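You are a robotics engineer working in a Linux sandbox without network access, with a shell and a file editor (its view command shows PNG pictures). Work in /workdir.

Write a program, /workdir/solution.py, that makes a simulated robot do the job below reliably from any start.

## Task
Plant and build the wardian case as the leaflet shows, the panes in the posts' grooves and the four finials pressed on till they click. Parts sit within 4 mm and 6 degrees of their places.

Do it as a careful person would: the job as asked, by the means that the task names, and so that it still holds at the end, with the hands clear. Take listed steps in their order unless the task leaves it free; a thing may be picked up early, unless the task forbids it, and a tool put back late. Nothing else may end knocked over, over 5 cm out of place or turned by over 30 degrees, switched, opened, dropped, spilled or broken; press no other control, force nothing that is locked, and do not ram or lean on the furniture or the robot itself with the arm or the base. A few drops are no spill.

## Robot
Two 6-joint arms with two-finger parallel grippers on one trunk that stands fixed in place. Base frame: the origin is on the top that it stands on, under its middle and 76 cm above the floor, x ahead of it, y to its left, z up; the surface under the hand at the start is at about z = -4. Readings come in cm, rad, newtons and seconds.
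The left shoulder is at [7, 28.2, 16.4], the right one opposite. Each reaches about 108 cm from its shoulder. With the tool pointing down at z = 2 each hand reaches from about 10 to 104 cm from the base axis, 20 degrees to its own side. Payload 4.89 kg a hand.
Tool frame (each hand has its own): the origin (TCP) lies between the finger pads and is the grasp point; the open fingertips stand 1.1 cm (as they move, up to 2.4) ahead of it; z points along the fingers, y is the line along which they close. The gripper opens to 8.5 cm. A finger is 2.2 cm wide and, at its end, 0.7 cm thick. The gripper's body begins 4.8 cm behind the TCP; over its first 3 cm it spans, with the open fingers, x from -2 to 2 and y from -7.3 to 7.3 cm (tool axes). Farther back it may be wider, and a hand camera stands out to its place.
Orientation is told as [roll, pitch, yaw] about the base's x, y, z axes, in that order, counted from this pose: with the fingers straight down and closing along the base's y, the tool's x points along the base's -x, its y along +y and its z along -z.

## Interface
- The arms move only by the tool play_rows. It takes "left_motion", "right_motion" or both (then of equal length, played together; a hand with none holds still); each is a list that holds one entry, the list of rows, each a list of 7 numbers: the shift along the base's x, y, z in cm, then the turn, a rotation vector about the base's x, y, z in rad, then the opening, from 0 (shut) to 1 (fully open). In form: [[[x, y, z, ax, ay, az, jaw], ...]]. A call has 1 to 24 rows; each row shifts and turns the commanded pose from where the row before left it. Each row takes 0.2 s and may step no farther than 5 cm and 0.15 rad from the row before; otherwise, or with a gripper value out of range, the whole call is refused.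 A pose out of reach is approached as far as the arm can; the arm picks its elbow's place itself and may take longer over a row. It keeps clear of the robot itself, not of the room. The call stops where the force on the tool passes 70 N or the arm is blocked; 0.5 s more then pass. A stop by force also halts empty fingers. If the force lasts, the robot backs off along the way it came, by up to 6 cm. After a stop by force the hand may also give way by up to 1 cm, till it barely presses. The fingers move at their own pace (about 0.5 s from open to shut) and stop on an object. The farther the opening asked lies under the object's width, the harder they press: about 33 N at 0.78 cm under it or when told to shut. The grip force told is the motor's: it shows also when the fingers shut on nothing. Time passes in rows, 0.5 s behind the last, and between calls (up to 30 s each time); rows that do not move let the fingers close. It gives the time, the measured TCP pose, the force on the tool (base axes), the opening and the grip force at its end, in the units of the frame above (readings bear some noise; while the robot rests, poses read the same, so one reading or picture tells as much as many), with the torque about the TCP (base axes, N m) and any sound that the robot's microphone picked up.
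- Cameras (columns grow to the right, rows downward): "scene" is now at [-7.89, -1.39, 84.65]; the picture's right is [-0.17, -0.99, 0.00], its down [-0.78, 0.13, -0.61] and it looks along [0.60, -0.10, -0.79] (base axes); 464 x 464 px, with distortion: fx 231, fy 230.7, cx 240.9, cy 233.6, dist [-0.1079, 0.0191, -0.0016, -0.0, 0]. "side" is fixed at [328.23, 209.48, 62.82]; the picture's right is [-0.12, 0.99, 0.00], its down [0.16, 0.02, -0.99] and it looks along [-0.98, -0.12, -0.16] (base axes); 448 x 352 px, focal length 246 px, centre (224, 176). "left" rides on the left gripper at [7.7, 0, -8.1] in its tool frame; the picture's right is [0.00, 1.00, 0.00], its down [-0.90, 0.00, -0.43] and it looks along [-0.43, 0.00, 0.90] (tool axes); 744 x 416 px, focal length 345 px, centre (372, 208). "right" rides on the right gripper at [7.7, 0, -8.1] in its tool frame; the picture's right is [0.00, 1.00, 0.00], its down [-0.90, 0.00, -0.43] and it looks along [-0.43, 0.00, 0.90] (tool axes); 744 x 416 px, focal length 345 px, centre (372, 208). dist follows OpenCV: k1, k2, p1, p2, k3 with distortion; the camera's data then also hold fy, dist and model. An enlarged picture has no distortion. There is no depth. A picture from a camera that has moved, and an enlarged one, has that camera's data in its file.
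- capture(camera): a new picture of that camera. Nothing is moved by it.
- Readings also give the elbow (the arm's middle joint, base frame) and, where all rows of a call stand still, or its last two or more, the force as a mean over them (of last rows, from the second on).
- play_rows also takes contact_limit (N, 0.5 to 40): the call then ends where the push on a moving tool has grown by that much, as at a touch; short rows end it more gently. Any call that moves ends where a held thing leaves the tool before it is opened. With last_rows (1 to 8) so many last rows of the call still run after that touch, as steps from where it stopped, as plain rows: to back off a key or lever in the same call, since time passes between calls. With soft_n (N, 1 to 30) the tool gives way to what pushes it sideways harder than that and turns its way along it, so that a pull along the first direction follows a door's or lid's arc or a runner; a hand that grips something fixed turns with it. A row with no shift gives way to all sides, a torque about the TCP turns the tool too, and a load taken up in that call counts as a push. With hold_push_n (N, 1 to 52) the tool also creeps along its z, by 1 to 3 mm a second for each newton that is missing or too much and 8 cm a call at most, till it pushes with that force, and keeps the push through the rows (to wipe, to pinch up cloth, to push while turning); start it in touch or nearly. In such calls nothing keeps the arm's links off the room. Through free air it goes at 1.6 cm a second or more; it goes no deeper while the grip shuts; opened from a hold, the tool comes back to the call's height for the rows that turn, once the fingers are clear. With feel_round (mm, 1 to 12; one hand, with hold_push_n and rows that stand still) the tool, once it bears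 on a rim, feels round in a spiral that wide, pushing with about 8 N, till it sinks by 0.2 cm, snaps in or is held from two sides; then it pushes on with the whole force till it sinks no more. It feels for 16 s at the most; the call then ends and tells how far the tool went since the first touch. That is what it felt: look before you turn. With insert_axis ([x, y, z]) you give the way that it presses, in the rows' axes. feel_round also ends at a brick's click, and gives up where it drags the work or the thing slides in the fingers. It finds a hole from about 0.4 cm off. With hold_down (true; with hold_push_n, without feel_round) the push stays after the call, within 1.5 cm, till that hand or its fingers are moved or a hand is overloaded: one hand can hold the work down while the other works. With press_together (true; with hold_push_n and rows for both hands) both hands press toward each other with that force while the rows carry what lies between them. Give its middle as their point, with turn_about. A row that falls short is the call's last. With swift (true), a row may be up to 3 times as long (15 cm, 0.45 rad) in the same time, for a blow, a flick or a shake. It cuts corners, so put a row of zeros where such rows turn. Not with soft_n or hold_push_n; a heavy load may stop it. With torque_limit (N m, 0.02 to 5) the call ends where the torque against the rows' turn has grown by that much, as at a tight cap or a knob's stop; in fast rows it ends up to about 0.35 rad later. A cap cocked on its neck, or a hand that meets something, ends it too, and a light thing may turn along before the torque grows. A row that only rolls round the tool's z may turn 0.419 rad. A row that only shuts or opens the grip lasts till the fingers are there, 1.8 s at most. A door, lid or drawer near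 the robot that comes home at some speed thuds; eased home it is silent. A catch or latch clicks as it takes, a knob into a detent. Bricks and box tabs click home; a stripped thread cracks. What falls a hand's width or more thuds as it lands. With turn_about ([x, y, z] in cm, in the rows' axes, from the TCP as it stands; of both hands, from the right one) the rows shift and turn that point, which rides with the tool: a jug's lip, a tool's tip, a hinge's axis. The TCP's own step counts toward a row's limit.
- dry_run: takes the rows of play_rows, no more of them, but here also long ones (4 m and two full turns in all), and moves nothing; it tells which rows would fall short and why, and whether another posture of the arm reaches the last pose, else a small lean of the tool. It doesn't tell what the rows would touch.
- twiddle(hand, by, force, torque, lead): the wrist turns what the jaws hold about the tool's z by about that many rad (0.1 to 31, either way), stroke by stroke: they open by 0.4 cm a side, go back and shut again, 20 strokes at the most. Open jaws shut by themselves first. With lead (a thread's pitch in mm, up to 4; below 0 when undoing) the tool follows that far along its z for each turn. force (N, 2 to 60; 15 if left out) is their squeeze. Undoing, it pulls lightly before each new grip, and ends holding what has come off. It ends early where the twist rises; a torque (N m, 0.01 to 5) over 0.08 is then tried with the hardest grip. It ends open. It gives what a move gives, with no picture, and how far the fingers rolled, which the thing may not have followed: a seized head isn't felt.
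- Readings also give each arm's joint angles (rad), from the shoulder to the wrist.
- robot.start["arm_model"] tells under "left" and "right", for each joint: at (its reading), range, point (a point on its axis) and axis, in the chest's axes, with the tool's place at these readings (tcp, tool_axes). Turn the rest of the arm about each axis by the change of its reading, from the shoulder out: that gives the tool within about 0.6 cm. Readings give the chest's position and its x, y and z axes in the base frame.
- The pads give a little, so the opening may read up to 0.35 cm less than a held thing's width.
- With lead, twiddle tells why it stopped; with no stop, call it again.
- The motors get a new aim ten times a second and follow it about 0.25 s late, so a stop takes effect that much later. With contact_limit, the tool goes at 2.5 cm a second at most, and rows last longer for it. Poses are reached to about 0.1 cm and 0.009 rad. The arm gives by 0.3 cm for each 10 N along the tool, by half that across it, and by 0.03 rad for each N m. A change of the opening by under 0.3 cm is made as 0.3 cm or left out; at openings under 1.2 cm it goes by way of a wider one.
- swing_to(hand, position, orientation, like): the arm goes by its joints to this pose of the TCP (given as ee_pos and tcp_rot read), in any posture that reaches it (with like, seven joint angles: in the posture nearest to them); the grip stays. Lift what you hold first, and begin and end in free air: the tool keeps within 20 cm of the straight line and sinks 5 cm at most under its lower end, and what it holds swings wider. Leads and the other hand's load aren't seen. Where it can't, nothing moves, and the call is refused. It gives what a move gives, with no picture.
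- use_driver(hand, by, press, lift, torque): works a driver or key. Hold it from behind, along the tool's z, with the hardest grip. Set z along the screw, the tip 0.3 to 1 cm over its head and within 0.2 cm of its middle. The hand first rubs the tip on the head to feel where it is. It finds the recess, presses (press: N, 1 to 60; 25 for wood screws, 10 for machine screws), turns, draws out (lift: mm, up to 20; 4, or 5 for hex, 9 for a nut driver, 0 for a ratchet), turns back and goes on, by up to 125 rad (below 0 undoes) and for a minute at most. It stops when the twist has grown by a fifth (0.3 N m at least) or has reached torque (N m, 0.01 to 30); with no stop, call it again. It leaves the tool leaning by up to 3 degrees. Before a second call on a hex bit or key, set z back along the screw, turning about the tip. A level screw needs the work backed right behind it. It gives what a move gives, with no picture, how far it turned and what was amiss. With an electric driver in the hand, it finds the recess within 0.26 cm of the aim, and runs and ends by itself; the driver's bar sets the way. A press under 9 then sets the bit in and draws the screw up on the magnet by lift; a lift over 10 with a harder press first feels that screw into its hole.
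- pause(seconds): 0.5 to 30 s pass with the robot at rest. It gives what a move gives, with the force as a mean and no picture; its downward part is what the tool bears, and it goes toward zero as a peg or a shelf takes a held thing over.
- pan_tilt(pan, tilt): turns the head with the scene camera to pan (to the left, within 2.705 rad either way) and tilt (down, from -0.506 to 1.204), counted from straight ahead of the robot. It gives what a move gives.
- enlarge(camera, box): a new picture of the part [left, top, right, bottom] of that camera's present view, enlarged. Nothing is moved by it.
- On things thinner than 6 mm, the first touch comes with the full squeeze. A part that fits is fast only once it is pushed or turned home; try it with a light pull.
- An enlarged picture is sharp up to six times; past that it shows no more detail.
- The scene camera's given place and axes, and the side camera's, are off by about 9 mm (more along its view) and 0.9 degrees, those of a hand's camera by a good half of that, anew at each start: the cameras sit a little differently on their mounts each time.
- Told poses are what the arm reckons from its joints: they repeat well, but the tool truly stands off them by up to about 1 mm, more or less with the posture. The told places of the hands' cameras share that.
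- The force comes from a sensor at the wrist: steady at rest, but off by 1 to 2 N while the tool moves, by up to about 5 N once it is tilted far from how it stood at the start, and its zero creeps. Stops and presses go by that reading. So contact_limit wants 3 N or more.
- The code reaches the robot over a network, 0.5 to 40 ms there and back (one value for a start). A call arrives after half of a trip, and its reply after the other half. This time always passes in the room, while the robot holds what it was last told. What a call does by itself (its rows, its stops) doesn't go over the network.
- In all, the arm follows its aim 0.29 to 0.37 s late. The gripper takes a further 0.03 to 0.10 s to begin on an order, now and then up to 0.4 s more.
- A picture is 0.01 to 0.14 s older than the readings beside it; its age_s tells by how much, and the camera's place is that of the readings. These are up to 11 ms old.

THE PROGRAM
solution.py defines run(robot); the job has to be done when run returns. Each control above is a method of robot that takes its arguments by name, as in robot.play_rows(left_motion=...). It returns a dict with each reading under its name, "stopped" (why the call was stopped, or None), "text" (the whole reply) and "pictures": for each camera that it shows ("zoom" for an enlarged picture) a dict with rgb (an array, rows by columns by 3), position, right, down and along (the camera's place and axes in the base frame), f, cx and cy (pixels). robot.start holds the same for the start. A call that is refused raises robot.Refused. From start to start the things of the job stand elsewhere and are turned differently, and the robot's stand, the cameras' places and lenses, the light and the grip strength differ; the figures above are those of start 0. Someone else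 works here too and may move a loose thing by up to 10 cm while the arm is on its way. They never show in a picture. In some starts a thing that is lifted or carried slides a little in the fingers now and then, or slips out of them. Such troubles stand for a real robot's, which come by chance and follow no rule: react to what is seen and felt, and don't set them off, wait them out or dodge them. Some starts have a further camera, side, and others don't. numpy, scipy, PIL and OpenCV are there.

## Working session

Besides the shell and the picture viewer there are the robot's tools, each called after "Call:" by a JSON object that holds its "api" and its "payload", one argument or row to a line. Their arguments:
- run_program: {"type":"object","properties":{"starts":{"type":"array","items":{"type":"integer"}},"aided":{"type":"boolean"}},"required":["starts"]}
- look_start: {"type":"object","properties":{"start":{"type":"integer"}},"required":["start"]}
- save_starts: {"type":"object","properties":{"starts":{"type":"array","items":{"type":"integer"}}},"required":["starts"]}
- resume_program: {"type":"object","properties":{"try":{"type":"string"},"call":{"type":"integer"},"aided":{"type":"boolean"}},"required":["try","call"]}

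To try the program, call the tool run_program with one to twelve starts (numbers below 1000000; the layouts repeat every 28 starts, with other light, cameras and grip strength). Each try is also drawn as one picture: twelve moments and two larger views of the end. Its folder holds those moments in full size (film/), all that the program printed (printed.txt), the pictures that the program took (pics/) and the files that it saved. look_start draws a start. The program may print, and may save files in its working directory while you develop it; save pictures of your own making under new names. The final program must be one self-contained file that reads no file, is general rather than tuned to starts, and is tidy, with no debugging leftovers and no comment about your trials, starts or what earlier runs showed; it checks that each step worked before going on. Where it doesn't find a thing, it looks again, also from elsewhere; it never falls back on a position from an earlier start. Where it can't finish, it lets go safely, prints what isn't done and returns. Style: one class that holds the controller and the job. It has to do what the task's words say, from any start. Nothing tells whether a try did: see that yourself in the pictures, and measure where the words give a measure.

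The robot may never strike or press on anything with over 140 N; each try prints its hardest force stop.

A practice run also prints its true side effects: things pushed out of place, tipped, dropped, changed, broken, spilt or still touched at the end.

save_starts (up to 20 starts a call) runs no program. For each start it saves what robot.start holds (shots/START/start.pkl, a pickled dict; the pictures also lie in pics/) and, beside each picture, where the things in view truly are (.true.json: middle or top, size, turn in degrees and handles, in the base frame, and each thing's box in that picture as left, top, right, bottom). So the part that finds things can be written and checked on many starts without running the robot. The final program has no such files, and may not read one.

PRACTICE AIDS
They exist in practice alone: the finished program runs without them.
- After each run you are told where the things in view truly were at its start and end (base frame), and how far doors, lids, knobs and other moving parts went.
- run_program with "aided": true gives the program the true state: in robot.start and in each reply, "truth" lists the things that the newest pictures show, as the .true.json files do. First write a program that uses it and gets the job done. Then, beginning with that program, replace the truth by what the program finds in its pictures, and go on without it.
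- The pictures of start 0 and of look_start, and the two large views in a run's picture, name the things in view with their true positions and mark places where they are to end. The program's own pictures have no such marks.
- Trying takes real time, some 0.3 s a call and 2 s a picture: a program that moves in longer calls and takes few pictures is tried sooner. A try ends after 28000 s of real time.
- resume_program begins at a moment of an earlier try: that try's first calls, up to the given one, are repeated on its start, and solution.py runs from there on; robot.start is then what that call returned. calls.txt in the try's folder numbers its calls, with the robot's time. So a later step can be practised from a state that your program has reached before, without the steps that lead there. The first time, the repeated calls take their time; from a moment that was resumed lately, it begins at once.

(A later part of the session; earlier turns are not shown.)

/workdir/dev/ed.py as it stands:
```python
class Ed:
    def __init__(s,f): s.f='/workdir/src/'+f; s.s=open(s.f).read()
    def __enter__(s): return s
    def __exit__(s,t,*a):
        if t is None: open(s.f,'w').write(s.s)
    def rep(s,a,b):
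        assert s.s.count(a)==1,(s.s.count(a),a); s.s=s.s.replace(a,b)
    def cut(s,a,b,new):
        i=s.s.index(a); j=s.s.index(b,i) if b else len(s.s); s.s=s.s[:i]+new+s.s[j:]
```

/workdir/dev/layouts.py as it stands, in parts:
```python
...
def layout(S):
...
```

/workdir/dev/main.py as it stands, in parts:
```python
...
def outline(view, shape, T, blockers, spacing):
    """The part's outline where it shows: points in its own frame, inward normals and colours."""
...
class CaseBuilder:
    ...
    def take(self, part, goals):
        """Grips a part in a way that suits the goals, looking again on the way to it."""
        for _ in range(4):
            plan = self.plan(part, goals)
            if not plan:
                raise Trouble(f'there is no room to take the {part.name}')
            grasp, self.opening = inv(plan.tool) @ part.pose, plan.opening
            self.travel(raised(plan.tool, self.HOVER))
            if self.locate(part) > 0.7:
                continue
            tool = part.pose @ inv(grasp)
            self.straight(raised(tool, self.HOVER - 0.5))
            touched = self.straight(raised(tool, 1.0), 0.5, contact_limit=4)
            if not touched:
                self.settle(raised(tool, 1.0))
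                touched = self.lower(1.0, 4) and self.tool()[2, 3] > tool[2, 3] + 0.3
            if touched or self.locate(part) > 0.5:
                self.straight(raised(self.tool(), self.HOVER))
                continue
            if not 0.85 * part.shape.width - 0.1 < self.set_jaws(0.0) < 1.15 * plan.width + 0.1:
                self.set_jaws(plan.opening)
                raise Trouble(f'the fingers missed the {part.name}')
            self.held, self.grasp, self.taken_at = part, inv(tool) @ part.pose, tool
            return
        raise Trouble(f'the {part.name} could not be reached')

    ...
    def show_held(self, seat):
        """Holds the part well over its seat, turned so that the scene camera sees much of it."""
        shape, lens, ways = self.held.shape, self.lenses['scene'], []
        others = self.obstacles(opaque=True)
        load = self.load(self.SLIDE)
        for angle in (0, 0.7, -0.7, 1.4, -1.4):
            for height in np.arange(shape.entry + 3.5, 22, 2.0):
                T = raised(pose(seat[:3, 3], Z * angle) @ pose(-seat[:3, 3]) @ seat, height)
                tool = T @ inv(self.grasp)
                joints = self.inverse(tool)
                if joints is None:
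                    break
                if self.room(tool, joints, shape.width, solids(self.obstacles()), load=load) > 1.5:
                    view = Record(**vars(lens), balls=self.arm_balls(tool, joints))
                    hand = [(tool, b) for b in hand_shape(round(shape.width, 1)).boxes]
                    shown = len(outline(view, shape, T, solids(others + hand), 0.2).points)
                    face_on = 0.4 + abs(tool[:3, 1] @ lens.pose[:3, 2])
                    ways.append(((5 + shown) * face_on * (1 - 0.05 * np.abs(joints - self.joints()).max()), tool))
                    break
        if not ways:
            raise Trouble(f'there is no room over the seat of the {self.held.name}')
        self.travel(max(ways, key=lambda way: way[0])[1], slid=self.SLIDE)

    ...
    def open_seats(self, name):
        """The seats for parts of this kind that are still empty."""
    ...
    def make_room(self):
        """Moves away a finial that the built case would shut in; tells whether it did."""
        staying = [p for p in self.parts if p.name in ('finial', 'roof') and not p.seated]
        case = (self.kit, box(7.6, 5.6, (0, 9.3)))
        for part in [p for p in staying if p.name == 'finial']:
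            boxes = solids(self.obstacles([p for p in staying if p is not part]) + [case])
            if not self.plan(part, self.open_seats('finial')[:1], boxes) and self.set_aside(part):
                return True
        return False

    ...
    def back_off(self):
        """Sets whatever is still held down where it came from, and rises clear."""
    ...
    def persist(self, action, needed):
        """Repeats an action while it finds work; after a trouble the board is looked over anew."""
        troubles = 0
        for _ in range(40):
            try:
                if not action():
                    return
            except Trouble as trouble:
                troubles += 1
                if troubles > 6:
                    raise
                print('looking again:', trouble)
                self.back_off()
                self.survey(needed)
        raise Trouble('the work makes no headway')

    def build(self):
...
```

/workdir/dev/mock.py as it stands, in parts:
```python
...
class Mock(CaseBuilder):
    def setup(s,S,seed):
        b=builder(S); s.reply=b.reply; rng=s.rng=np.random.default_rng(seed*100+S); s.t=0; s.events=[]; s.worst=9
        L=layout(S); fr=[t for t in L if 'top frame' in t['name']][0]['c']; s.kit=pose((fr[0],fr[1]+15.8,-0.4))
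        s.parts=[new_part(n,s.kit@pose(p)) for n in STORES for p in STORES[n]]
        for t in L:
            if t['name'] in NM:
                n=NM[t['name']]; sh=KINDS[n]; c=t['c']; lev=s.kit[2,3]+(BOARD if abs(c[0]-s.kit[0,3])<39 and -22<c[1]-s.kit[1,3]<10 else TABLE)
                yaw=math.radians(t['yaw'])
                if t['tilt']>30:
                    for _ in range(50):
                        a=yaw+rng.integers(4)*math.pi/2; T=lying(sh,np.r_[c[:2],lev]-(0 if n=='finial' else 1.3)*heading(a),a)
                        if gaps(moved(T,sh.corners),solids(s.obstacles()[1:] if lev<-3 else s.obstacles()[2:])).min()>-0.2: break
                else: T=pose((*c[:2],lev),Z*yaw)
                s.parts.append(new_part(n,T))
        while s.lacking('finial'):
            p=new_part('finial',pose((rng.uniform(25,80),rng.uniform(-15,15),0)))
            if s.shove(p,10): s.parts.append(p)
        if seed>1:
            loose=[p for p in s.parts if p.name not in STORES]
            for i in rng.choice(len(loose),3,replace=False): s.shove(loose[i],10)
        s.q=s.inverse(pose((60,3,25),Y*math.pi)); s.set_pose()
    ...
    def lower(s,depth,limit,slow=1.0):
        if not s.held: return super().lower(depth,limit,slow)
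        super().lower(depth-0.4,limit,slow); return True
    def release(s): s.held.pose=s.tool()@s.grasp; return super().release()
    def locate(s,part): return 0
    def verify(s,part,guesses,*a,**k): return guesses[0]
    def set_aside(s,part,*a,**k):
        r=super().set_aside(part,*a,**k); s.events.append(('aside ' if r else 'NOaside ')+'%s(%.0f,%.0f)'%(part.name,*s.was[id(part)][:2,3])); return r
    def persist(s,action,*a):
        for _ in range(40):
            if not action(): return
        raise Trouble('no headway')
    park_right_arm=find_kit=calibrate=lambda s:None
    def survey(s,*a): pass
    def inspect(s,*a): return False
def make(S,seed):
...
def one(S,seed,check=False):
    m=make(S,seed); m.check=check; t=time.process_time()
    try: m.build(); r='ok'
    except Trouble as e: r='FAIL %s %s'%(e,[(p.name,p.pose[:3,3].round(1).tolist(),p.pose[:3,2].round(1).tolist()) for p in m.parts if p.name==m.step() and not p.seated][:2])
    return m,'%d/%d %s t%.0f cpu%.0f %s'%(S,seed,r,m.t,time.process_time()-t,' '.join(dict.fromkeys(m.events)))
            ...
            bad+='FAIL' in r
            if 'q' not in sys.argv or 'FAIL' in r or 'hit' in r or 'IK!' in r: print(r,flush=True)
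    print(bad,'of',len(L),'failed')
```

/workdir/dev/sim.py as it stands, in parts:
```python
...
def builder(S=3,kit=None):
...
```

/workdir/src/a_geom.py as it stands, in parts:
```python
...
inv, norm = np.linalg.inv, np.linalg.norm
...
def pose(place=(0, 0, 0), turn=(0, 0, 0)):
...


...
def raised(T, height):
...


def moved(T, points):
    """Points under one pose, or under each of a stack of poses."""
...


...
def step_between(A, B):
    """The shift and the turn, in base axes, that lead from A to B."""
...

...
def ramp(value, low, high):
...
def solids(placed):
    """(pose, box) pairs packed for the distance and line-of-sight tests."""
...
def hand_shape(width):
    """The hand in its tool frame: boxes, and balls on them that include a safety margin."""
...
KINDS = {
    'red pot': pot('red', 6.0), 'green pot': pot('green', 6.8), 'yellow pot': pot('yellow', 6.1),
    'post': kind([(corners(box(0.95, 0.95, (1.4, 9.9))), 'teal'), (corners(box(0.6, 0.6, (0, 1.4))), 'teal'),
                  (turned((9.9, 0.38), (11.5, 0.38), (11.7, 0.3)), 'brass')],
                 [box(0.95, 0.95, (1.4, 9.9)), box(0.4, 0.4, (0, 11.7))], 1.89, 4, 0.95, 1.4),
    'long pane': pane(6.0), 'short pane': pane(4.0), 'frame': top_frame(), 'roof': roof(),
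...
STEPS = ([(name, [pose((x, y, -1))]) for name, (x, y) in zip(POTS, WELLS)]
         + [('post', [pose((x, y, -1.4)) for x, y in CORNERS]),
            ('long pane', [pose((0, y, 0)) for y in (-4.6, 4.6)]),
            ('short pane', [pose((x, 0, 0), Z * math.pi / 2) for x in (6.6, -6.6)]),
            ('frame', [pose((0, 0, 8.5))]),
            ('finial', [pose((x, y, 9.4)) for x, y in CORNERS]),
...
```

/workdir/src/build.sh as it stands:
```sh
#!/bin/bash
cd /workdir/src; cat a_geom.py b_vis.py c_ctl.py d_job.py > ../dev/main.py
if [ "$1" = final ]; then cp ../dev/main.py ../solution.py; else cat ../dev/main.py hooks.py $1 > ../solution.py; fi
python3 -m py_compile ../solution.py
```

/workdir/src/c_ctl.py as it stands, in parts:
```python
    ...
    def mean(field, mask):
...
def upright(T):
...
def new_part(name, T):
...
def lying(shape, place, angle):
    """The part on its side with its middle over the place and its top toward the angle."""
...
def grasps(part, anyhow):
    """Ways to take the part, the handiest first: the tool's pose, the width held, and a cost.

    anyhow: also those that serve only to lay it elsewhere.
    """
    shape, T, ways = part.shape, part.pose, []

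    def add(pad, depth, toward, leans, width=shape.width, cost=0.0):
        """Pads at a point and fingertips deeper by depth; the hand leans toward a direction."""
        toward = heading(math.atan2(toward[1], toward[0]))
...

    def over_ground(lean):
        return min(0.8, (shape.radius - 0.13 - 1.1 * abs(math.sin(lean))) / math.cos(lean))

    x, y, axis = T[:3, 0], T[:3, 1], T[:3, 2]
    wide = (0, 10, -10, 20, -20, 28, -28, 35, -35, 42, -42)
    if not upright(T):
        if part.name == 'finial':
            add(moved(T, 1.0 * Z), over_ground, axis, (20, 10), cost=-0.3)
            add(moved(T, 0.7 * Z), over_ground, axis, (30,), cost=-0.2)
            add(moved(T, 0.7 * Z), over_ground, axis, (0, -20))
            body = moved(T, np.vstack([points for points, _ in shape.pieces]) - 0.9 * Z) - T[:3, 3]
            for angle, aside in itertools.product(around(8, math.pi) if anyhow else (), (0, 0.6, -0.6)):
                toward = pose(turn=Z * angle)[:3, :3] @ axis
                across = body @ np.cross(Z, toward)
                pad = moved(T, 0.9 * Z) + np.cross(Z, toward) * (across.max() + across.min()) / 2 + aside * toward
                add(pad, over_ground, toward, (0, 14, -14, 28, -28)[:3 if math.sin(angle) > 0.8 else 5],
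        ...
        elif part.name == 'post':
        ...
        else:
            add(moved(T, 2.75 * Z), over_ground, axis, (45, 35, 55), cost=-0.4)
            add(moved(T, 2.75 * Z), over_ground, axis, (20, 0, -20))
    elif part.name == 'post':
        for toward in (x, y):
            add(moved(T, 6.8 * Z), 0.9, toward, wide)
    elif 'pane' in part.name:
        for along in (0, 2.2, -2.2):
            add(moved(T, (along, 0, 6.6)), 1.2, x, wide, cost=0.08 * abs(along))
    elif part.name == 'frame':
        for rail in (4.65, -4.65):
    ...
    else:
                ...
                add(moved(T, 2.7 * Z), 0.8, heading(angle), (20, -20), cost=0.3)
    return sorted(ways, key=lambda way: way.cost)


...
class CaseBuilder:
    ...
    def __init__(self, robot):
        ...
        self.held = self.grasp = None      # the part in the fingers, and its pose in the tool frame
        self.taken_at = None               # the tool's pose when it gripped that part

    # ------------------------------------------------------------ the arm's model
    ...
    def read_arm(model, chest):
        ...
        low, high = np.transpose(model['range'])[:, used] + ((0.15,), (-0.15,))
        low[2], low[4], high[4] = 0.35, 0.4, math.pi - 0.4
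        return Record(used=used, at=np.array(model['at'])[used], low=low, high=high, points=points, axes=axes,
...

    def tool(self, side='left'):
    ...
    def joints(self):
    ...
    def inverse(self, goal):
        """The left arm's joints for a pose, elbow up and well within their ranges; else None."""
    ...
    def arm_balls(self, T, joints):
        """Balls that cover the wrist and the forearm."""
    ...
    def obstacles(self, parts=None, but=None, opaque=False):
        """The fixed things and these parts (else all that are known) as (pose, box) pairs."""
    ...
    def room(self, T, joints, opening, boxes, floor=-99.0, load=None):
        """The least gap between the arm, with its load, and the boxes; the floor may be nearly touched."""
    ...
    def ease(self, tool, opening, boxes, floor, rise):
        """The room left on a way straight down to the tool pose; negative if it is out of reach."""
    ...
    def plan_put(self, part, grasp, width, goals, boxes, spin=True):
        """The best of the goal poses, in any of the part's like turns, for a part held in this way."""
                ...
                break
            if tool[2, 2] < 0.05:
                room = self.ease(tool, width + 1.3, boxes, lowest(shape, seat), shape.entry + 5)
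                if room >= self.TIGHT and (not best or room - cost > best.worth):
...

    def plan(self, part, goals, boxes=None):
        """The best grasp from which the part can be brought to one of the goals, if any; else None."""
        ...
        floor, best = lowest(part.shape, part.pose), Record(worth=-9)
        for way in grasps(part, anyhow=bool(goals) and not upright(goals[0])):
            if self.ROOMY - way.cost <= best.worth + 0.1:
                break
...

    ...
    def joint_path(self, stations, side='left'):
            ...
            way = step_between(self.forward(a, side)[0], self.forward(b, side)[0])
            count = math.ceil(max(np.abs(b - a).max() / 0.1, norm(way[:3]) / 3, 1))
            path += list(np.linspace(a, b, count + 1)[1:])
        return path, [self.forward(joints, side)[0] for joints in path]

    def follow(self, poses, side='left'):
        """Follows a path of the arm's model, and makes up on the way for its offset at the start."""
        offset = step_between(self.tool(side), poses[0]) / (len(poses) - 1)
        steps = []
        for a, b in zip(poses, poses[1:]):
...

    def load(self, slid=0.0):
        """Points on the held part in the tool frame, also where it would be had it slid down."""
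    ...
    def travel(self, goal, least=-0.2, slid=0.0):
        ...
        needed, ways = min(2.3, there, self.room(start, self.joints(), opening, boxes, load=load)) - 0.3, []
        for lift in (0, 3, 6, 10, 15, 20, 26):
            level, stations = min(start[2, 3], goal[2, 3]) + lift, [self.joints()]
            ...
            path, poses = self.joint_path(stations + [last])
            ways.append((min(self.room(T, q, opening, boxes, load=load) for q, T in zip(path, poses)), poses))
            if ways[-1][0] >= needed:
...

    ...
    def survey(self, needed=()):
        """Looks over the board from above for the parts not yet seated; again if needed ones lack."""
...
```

```bash
cd /workdir/dev; export OMP_NUM_THREADS=1 OPENBLAS_NUM_THREADS=1; cat > e4.py <<'E'
from ed import Ed
with Ed('c_ctl.py') as e:
    e.rep('''        for along in (0, 2.2, -2.2):
            add(moved(T, (along, 0, 6.6)), 1.2, x, wide, cost=0.08 * abs(along))
''','''        for along in (0, 1.1, -1.1, 2.2, -2.2):
            add(moved(T, (along, 0, 6.6)), 1.2, x, wide, cost=0.08 * abs(along))
            add(moved(T, (along, 0, 7.3)), 0.8, x, wide, cost=0.08 * abs(along) + 0.6)
''')
    e.rep('''            add(moved(T, 2.75 * Z), over_ground, axis, (20, 0, -20))
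''','''            add(moved(T, 2.75 * Z), over_ground, axis, (20, 0, -20))
            add(moved(T, 2.75 * Z), 0.35, axis, (0, 10, -10), cost=0.4)
''')
    e.rep("low[2], low[4], high[4] = 0.35,","low[2], low[4], high[4] = 0.22,")
with Ed('d_job.py') as e:
    e.rep("self.open_seats('finial')[:1], boxes)","self.open_seats('finial'), boxes)")
E
python3 e4.py; ../src/build.sh; cat >> mock.py <<'E'
def tr(s,goal,least=0,slid=0):
    print('start',s.joints(),s.tool()[:3,3],'goal',s.inverse(goal),goal[:3,3],goal[:3,2])
    boxes=solids(s.obstacles()); load=s.load(slid) if s.held else None; start=s.tool()
    for lift in (0,6,15,26):
        level, stations = min(start[2, 3], goal[2, 3]) + lift, [s.joints()]
        for T in (T for T in (start, goal) if T[2, 3] < level):
            over = (s.inverse(pose((-back, 0, level - T[2, 3])) @ T) for back in (0, 4, 8, 14))
            stations += itertools.islice((joints for joints in over if joints is not None), 1)
        path,poses=s.joint_path(stations+[s.inverse(goal)])
        print(lift,len(stations),np.array([s.room(T,j,1.5,boxes,load=load) for j,T in zip(path,poses)]).round(1)[::2])
    print(np.array([T[:3,3] for T in poses])[::8].round(0).tolist())
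def dbg_travel():
    old=Mock.travel
    def t(s,*a,**k):
        try: old(s,*a,**k)
        except Trouble: tr(s,*a,**k); raise
    Mock.travel=t
E
python3 -c "
from mock import *
dbg_travel()
for S in (0,12,20,8,1,4): print(one(S,0)[1])
m=builder(0); print(m.tool('right'))"
```

```text
start [0.47 0.55 1.3  1.85 1.57 0.47] [62.5  -1.45 17.69] goal [1.08 0.62 1.45 1.76 1.4  0.48] [ 19.85 -20.39   6.26] [-0.29  0.19 -0.94]
0 1 [ 2.5  2.5  2.5  2.5  1.5 -1.8 -3.5  0.   2.5]
6 2 [ 2.5  2.5  2.5  2.5  0.7 -2.  -1.4  2.5  2.5  2.5]
15 3 [2.5 2.5 2.5 2.5 2.5 0.5 0.1 1.2 2.5 2.5 2.5 2.5 2.5]
26 3 [2.5 2.5 2.5 2.5 2.5 2.5 2.2 0.5 1.7 2.5 2.5 2.5 2.5 2.5 2.5 2.5]
[[62.0, -1.0, 18.0], [55.0, -7.0, 32.0], [34.0, -18.0, 32.0], [21.0, -22.0, 23.0]]
0/0 FAIL there is no free way [('finial', [52.3, -8.1, -2.0], [-0.2, -1.0, 0.0]), ('finial', [42.8, 5.2, -2.0], [1.0, 0.0, 0.0])] t417 cpu7 w2.8 aside finial(63,14)
start [1.01 0.44 1.79 2.28 1.81 1.4 ] [ 31.28 -12.94   7.4 ] goal [0.61 1.15 0.62 2.02 1.99 1.01] [ 79.46 -14.12   7.46] [ 0.42  0.2  -0.88]
0 1 [ 2.5 -0.5 -2.5 -5.2 -5.  -4.3 -3.   0.3  2.5]
6 3 [ 2.5  2.5 -0.1 -2.7 -3.3 -4.4 -3.4 -1.   1.   2.5  2.5]
15 3 [ 2.5  2.5  2.5  2.5 -1.5 -3.6 -4.2 -4.5 -3.3  0.9  2.5  2.5  2.5  2.5]
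26 3 [2.5 2.5 2.5 2.5 2.5 2.5 1.1 0.9 1.8 2.2 2.5 2.5 2.5 2.5 2.5 2.5 2.5]
[[31.0, -13.0, 7.0], [32.0, -14.0, 30.0], [52.0, -18.0, 35.0], [73.0, -14.0, 31.0], [79.0, -14.0, 10.0]]
12/0 FAIL there is no free way [('red pot', [24.4, 16.2, -4.0], [0.0, 0.0, 1.0])] t66 cpu2 w2.0 aside finial(76,-4) aside finial(75,-12)
20/0 ok t664 cpu9 w2.7 aside finial(78,-7)
8/0 FAIL there is no room over the seat of the finial [('finial', [72.0, -10.7, -2.0], [0.2, 1.0, 0.0]), ('finial', [49.2, 7.5, -2.0], [-1.0, 0.1, 0.0])] t533 cpu9 aside green pot(20,14)
1/0 ok t690 cpu13 w2.0 aside finial(76,13) aside finial(46,-2)
4/0 ok t699 cpu12 w2.7 aside finial(51,11) aside finial(75,-16) aside finial(72,-12)
[[ -0.2   -0.96  -0.19  42.22]
 [ -0.98   0.2    0.01 -29.69]
 [  0.03   0.19  -0.98   4.44]
 [  0.     0.     0.     1.  ]]
```

```bash
cd /workdir/dev; export OMP_NUM_THREADS=1 OPENBLAS_NUM_THREADS=1; cat > e5.py <<'E'
from ed import Ed
with Ed('c_ctl.py') as e:
    e.cut("        for lift in (0, 3, 6, 10, 15, 20, 26):","            ways.append((min(self.room(T, q","""        for lift, swing in ((0, 0), (3, 0), (6, 0), (10, 0), (15, 0), (10, 0.3), (20, 0), (20, 0.3), (27, 0)):
            level, stations = min(start[2, 3], goal[2, 3]) + lift, []
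            for T, joints in ((start, self.joints()), (goal, last)):
                over = (self.inverse(pose((-back, 0, level - T[2, 3])) @ T) for back in (0, 4, 8, 14))
                stations.append(next((q for q in over if q is not None and T[2, 3] < level), joints))
            middle = np.mean(stations, axis=0) - swing * np.eye(6)[0]
            path, poses = self.joint_path([self.joints(), stations[0], middle, stations[1], last])
""")
    e.rep("""            count = math.ceil(max(np.abs(b - a).max() / 0.1, norm(way[:3]) / 3, 1))
""","""            count = math.ceil(max(np.abs(b - a).max() / 0.1, norm(way[:3]) / 3))
""")
    e.rep("""        offset = step_between(self.tool(side), poses[0]) / (len(poses) - 1)
""","""        offset = step_between(self.tool(side), poses[0]) / max(len(poses) - 1, 1)
""")
    e.rep('''        self.taken_at = None               # the tool's pose when it gripped that part
''','''        self.taken_at = None               # the tool's pose for the latest grasp
        self.unlucky = []                  # such poses after which there was trouble
''')
    e.rep('''        for way in grasps(part, anyhow=bool(goals) and not upright(goals[0])):
''','''        ways = grasps(part, anyhow=bool(goals) and not upright(goals[0]))
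        for way in ways:
            way.cost += 0.25 * sum(norm((way.tool - T) * (4, 4, 4, 1)) < 1.2 for T in self.unlucky)
        for way in sorted(ways, key=lambda way: way.cost):
''')
    e.rep("    return sorted(ways, key=lambda way: way.cost)\n","    return ways\n")
    e.rep("Ways to take the part, the handiest first: the tool's pose, the width held, and a cost.","Ways to take the part: the tool's pose, the width held, and a cost.")
with Ed('d_job.py') as e:
    e.rep("grasp, self.opening = inv(plan.tool) @ part.pose, plan.opening","grasp, self.opening, self.taken_at = inv(plan.tool) @ part.pose, plan.opening, plan.tool")
    e.rep('''                self.back_off()
                self.survey(needed)
''','''                self.back_off()
                self.unlucky += [] if self.taken_at is None else [self.taken_at]
                self.survey(needed)
''')
E
python3 e5.py; ../src/build.sh; python3 -c "
from mock import *
dbg_travel()
for S in (0,12): print(one(S,0)[1])
m,r=one(8,0); print(r)
seat=m.plan_put(m.held,m.grasp,1.48,m.open_seats('finial'),solids(m.obstacles())).seat; print(seat, m.grasp)
for a in (0,.7,-.7):
  for h in (0,4.4,6.4,8.4,10.4):
    T = raised(pose(seat[:3, 3], Z * a) @ pose(-seat[:3, 3]) @ seat, h); tool=T@inv(m.grasp); j=m.inverse(tool); print(a,h,j,None if j is None else m.room(tool,j,1.5,solids(m.obstacles()),load=m.load(3)))
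"
```

```text
start [0.47 0.55 1.3  1.85 1.57 0.47] [62.5  -1.45 17.69] goal [1.08 0.62 1.45 1.76 1.4  0.48] [ 19.85 -20.39   6.26] [-0.29  0.19 -0.94]
0 1 [ 2.5  2.5  2.5  2.5  1.5 -1.8 -3.5  0.   2.5]
6 2 [ 2.5  2.5  2.5  2.5  0.7 -2.  -1.4  2.5  2.5  2.5]
15 3 [2.5 2.5 2.5 2.5 2.5 0.5 0.1 1.2 2.5 2.5 2.5 2.5 2.5]
26 3 [2.5 2.5 2.5 2.5 2.5 2.5 2.2 0.5 1.7 2.5 2.5 2.5 2.5 2.5 2.5 2.5]
[[62.0, -1.0, 18.0], [55.0, -7.0, 32.0], [34.0, -18.0, 32.0], [21.0, -22.0, 23.0]]
0/0 FAIL there is no free way [('finial', [52.3, -8.1, -2.0], [-0.2, -1.0, 0.0]), ('finial', [42.8, 5.2, -2.0], [1.0, 0.0, 0.0])] t421 cpu12 w2.8 aside finial(63,14)
12/0 ok t722 cpu11 w2.0 aside finial(76,-4) aside finial(75,-12) aside finial(80,-14)
8/0 FAIL there is no room over the seat of the finial [('finial', [72.0, -10.7, -2.0], [0.2, 1.0, 0.0]), ('finial', [49.2, 7.5, -2.0], [-1.0, 0.1, 0.0])] t539 cpu7 aside green pot(20,14)
[[-0.26  0.97  0.   69.1 ]
 [-0.97 -0.26  0.    3.6 ]
 [ 0.    0.    1.    9.  ]
 [ 0.    0.    0.    1.  ]] [[-0.17 -0.    0.98 -0.98]
 [ 0.    1.    0.    0.  ]
 [-0.98  0.   -0.17  2.14]
 [ 0.    0.    0.    1.  ]]
0 0 [ 0.68  1.29  0.4   0.52  2.69 -0.37] -0.058886439669551316
0 4.4 [ 0.68  1.27  0.32  0.43  2.69 -0.37] 1.1426629590025632
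0 6.4 [ 0.68  1.27  0.27  0.38  2.69 -0.37] 0.8668551316796256
0 8.4 None None
0 10.4 None None
0.7 0 None None
0.7 4.4 None None
0.7 6.4 None None
0.7 8.4 None None
0.7 10.4 None None
-0.7 0 None None
-0.7 4.4 None None
-0.7 6.4 None None
-0.7 8.4 None None
-0.7 10.4 None None
```

```bash
cd /workdir/dev; export OMP_NUM_THREADS=1 OPENBLAS_NUM_THREADS=1; cat > e6.py <<'E'
from ed import Ed
with Ed('d_job.py') as e:
    e.cut("        others = self.obstacles(opaque=True)\n        load","        if not ways:","""        others, boxes, load = self.obstacles(opaque=True), solids(self.obstacles()), self.load(self.SLIDE)
        for angle, height in itertools.product((0, 0.7, -0.7, 1.4, -1.4), np.arange(shape.entry + 4, 23, 2.0)):
            T = raised(pose(seat[:3, 3], Z * angle) @ pose(-seat[:3, 3]) @ seat, height)
            tool = T @ inv(self.grasp)
            joints = self.inverse(tool)
            room = -1 if joints is None else self.room(tool, joints, shape.width, boxes, load=load)
            if room > 0.3:
                view = Record(**vars(lens), balls=self.arm_balls(tool, joints))
                hand = [(tool, b) for b in hand_shape(round(shape.width, 1)).boxes]
                shown = 5 + len(outline(view, shape, T, solids(others + hand), 0.2).points)
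                face_on = 0.4 + abs(tool[:3, 1] @ lens.pose[:3, 2])
                handy = 1 - 0.05 * np.abs(joints - self.joints()).max() - 0.02 * height
                ways.append((shown * face_on * handy * ramp(room, 0.3, 1.5), tool))
""")
E
python3 e6.py; ../src/build.sh; python3 - <<'E'
s=open('mock.py').read()
a=s.index("    def persist("); b=s.index("    park_right_arm=")
s=s[:a]+'''    def back_off(s):
        s.events.append('T:'+str(sys.exc_info()[1])); p=s.held; T=p and p.pose
        super().back_off()
'''+s[b:]
s=s.replace("    try: m.build(); r='ok'","    try:\n        with contextlib.redirect_stdout(io.StringIO()): m.build()\n        r='ok'").replace("'FAIL' in r or 'hit'","'FAIL' in r or 'T:' in r or 'hit'")
s=s.replace("        super().lower(depth-0.4,limit,slow); return True","        super().lower(depth-0.4 if depth<20 else s.HOVER,limit,slow); return True")
open('mock.py','w').write(s)
E
timeout 570 python3 mock.py "range(28)" "[0,1,2]" q
```

```text
0/0 ok t714 cpu20 w2.8 aside finial(63,14) T:there is no free way IK! aside finial(54,17)
15/1 FAIL there is no room to take the red pot [('red pot', [17.6, 3.3, -2.5], [0.3, -0.9, 0.0])] t41 cpu2 aside finial(50,5) NOaside finial(64,13) NOaside red pot(18,3) T:there is no room to take the red pot
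17/1 FAIL there is no room to take the finial [('finial', [43.3, 13.0, -3.2], [-0.2, 1.0, 0.0])] t634 cpu24 NOaside finial(43,13) w2.5 aside finial(40,15) aside finial(76,-5) w2.7 aside finial(61,-5) T:there is no room to take the finial IK!
7/2 ok t762 cpu21 aside finial(48,7) w2.8 aside finial(73,14) w2.7 T:there is no free way aside finial(80,5)
9/2 FAIL there is no free way [('finial', [76.2, -8.5, -2.0], [1.0, 0.2, 0.0]), ('finial', [64.7, -18.5, -3.2], [-0.8, 0.7, 0.0])] t637 cpu9 w2.7 aside finial(61,20) T:there is no free way
15/2 FAIL there is no room to take the finial [('finial', [63.9, 13.0, -3.2], [0.5, 0.9, 0.0])] t674 cpu13 aside finial(50,3) NOaside finial(64,13) NOaside finial(45,-22) w2.0 aside finial(75,2) w2.5 aside finial(45,-22) T:there is no room to take the finial IK!
4 of 84 failed
```

```bash
cd /workdir/dev; export OMP_NUM_THREADS=1 OPENBLAS_NUM_THREADS=1; python3 -c "
from mock import *
for S in (0,8,15,26): print(S,[{k:t[k] for k in ('name','centre','yaw','tilt')} for t in layout(S) if 'potted' in t['name'] and t['tilt']>30])
dbg_travel(); Mock.persist=lambda s,a,*k:[0 for _ in iter(a,False)]
print(one(9,2)[1])
"; python3 - <<'E'
import cv2,json,glob,numpy as np
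ims=[]
for S in (0,8,15,26):
  for cam in ('scene','right','left'):
    f=glob.glob(f'/workdir/shots/{S}/**/*{cam}.png',recursive=True)[0]; d=json.load(open(f.replace('.png','.true.json'))); d=d if isinstance(d,list) else d['things']
    for t in d:
        if 'potted' in t['name'] and t['tilt']>30:
            b=t['box'] if 'box' in t else [v for k,v in t.items() if 'box' in k][0]; im=cv2.imread(f); c=np.array([b[0]+b[2],b[1]+b[3]])/2; h=max(b[2]-b[0],b[3]-b[1])*1.2; k=120/h
            ims.append(cv2.warpAffine(im,np.array([[k,0,120-k*c[0]],[0,k,120-k*c[1]]]),(240,240),flags=cv2.INTER_CUBIC)); cv2.putText(ims[-1],f'{S} {cam}',(3,14),0,.5,(0,255,255))
cv2.imwrite('/tmp/a.png',np.hstack(ims))
E
```

```text
0 [{'name': 'potted fern', 'centre': [19.2, 11.3, -2.5], 'yaw': 94.0, 'tilt': 90}]
8 [{'name': 'potted fern', 'centre': [19.7, 11.4, -2.5], 'yaw': 90.0, 'tilt': 90}]
15 [{'name': 'potted nerve plant', 'centre': [18.5, 0.6, -2.5], 'yaw': 109.0, 'tilt': 86}]
26 [{'name': 'potted nerve plant', 'centre': [18.9, 5.6, -2.5], 'yaw': 91.0, 'tilt': 90}]
9/2 FAIL there is no free way [('finial', [76.2, -8.5, -2.0], [1.0, 0.2, 0.0]), ('finial', [64.7, -18.5, -3.2], [-0.8, 0.7, 0.0])] t523 cpu7 w2.7 aside finial(61,20)Traceback (most recent call last):
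  File "<stdin>", line 8, in <module>
IndexError: list index out of range
```

View /tmp/a.png

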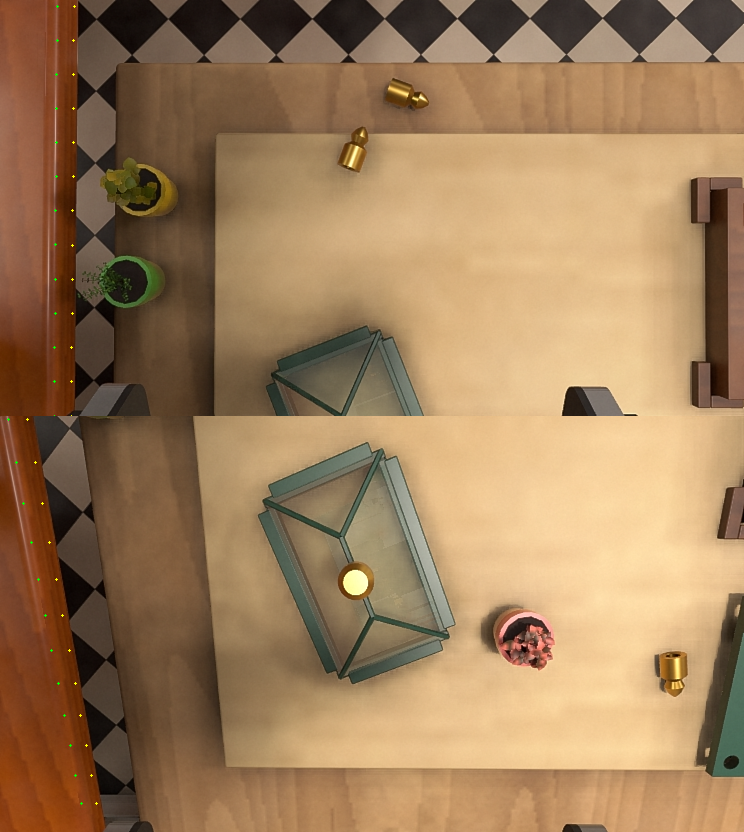

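```bash
cd /workdir/dev; export OMP_NUM_THREADS=1 OPENBLAS_NUM_THREADS=1; sed -i "s/a=yaw+rng.integers(4)\*math.pi\/2; T=lying/a=yaw+(rng.integers(4) if n=='finial' else 1)*math.pi\/2; T=lying/" mock.py; sed -i "s/def tr(s,goal,least=0,slid=0):/def tr(s,goal,least=0,slid=0):\n    print=lambda *a: sys.stderr.write(' '.join(map(str,a))+'\\\\n')/" mock.py; python3 -c "
from mock import *
for S in (0,8,15,26): print(one(S,1)[1])
dbg_travel(); Mock.persist=lambda s,a,*k:[0 for _ in iter(a,False)]
print(one(9,2)[1])
"
```

```text
0/1 ok t727 cpu17 w2.0 aside finial(62,16) aside green pot(22,12) aside finial(56,18)
8/1 ok t696 cpu16 w2.7 aside finial(33,-2) aside finial(71,-9)
15/1 ok t749 cpu9 aside finial(50,5) w2.0 aside finial(65,16) aside red pot(21,2)
26/1 ok t648 cpu9 
9/2 FAIL there is no free way [('finial', [76.2, -8.5, -2.0], [1.0, 0.2, 0.0]), ('finial', [64.7, -18.5, -3.2], [-0.8, 0.7, 0.0])] t523 cpu10 w2.7 aside finial(61,20)start [ 0.64  0.85  1.14  2.17  1.56 -0.08] [ 63.72 -17.66   6.18] goal [ 0.68  1.27  0.31  0.42  2.69 -0.37] [68.6   1.73 15.24] [ 0.25  0.95 -0.17]
0 1 [ 2.5  0.5  0.2  0.7  2.1  1.2 -0.1 -0.3  1.5  1.1]
6 2 [ 2.5  2.5  2.5  2.5  2.5  2.5 -0.2 -0.4  1.6  1.2]
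15 3 [ 2.5  2.5  2.5  2.5  2.5  2.5  1.2 -0.3 -1.  -1.7 -2.5 -0.1]
26 3 [ 2.5  2.5  2.5  2.5  2.5  2.5  2.5  2.5  2.5  2.5  1.9 -1.  -3.4 -3.9 -2.3 -0.1]
[[64.0, -18.0, 6.0], [64.0, -18.0, 29.0], [59.0, -5.0, 27.0], [61.0, 2.0, 32.0]]
```

```bash
cd /workdir/dev; export OMP_NUM_THREADS=1 OPENBLAS_NUM_THREADS=1; cat > t3.py <<'E'
from mock import *
for S in (1,9):
  m=make(S,0); m.parts=[p for p in m.parts if p.name=='roof']
  for n,seats in STEPS[:-2]:
    for T in seats: p=new_part(n,m.kit@T); p.seated=True; m.parts.append(p)
  f=new_part('finial',lying(KINDS['finial'],np.array([45,8,-2.8]),math.pi)); seats=m.open_seats('finial')
  for w in grasps(f,False):
    if w.tool[:3,0]@f.pose[:3,2]<0: continue
    g=inv(w.tool)@f.pose; print('lean %.0f'%math.degrees(math.asin(-g[2,2])))
    for i,s in enumerate(seats):
        bx=solids(m.obstacles(m.parts+[new_part('finial',T) for T in seats[:i]])); o=[]
        for a in np.radians(np.arange(-180,180,15)):
            T=s@pose(turn=Z*a)@inv(g); r=m.ease(T,2.78,bx,9.0,5.9); o.append((round(math.degrees(math.atan2(T[1,2],T[0,2]))),r))
        print('  ',i,' '.join('%d:%.1f'%x for x in sorted(o) if x[1]>0.1))
E
python3 t3.py
```

```text
lean 20
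   0 -135:0.2 -120:0.3 -75:0.6
   1 -135:0.7 -120:0.7 -105:0.7 -75:0.7 -60:0.7 -45:0.7
   2 -75:0.6 -60:0.3 0:0.7 15:0.7
   3 -135:0.7 -120:0.7 -105:0.7 -60:0.7 -45:0.7 15:0.7 30:0.7
lean 10
   0 
   1 -135:0.7 -120:0.7
   2 
   3 -60:0.7 15:0.7
lean 30
   0 -120:0.7 -105:0.7 15:0.7 30:0.7
   1 -135:0.7 -120:0.7
   2 -75:0.7 -60:0.7 30:0.7
   3 -165:0.1 -150:0.7 -60:0.7 -45:0.7
lean -0
   0 
   1 
   2 
   3 
lean -20
   0 
   1 
   2 
   3 
lean 20
   0 -135:0.2 -120:0.3 -105:0.6 -75:0.6 75:0.7
   1 -135:0.7 -120:0.7 -105:0.7 -60:0.7 -45:0.7
   2 -105:0.6 -75:0.6 -60:0.3 0:0.7 15:0.7 30:0.7 105:0.7
   3 -135:0.7 -120:0.7 -105:0.7 -60:0.7 -45:0.7 15:0.7 30:0.7
lean 10
   0 75:0.7
   1 -135:0.7 -120:0.7 -105:0.7
   2 
   3 -105:0.7
lean 30
   0 -120:0.7 -105:0.7 15:0.7 30:0.7
   1 -150:0.7 -135:0.7 -120:0.7
   2 -75:0.7 -60:0.7 30:0.7 45:0.7
   3 -165:0.1 -150:0.7 -60:0.7 -45:0.7
lean -0
   0 
   1 
   2 
   3 
lean -20
   0 
   1 
   2 
   3 
```

```bash
cd /workdir/dev; export OMP_NUM_THREADS=1 OPENBLAS_NUM_THREADS=1; cat > e7.py <<'E'
from ed import Ed
with Ed('c_ctl.py') as e:
    e.cut("            add(moved(T, 1.0 * Z), over_ground, axis, (20, 10)","            body = moved(","""            for along, lean in ((1.0, 20), (0.85, 25), (0.7, 30)):
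                add(moved(T, along * Z), over_ground, axis, (lean,), cost=-0.2)
""")
    e.rep("            if tool[2, 2] < 0.05:\n","            if tool[2, 2] < 0 and tool[1, 2] < 0.6:\n")
E
python3 e7.py; ../src/build.sh; timeout 570 python3 mock.py "range(28)" "[0]" q
```

```text
0/0 ok t709 cpu19 w2.8 aside finial(63,14) aside green pot(22,12) T:there is no free way IK!
1/0 FAIL the work makes no headway [('red pot', [22.1, 0.9, -4.0], [0.0, 0.0, 1.0])] t931 cpu13 w2.0 aside finial(76,13) aside finial(46,-2)
4/0 FAIL the work makes no headway [('red pot', [48.4, -9.1, -2.8], [0.0, 0.0, 1.0])] t929 cpu19 w2.5 aside finial(72,-12) w2.7 aside finial(51,11)
7/0 FAIL the work makes no headway [('red pot', [20.9, 2.4, -4.0], [0.0, 0.0, 1.0])] t941 cpu23 aside finial(50,11) w2.7 aside finial(80,12) aside finial(73,16)
11/0 FAIL the work makes no headway [('red pot', [50.7, 16.3, -4.0], [0.0, 0.0, 1.0])] t935 cpu16 w2.0 aside finial(23,6) w2.7 aside finial(53,-9)
23/0 FAIL the work makes no headway [('red pot', [29.2, 10.6, -2.8], [0.0, 0.0, 1.0])] t939 cpu19 w2.5 aside finial(70,16) aside finial(53,-7)
25/0 FAIL the work makes no headway [('red pot', [27.9, 9.1, -2.8], [0.0, 0.0, 1.0])] t938 cpu20 w2.5 aside finial(68,15) aside finial(61,19) w2.0 aside finial(69,13)
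6 of 28 failed
```

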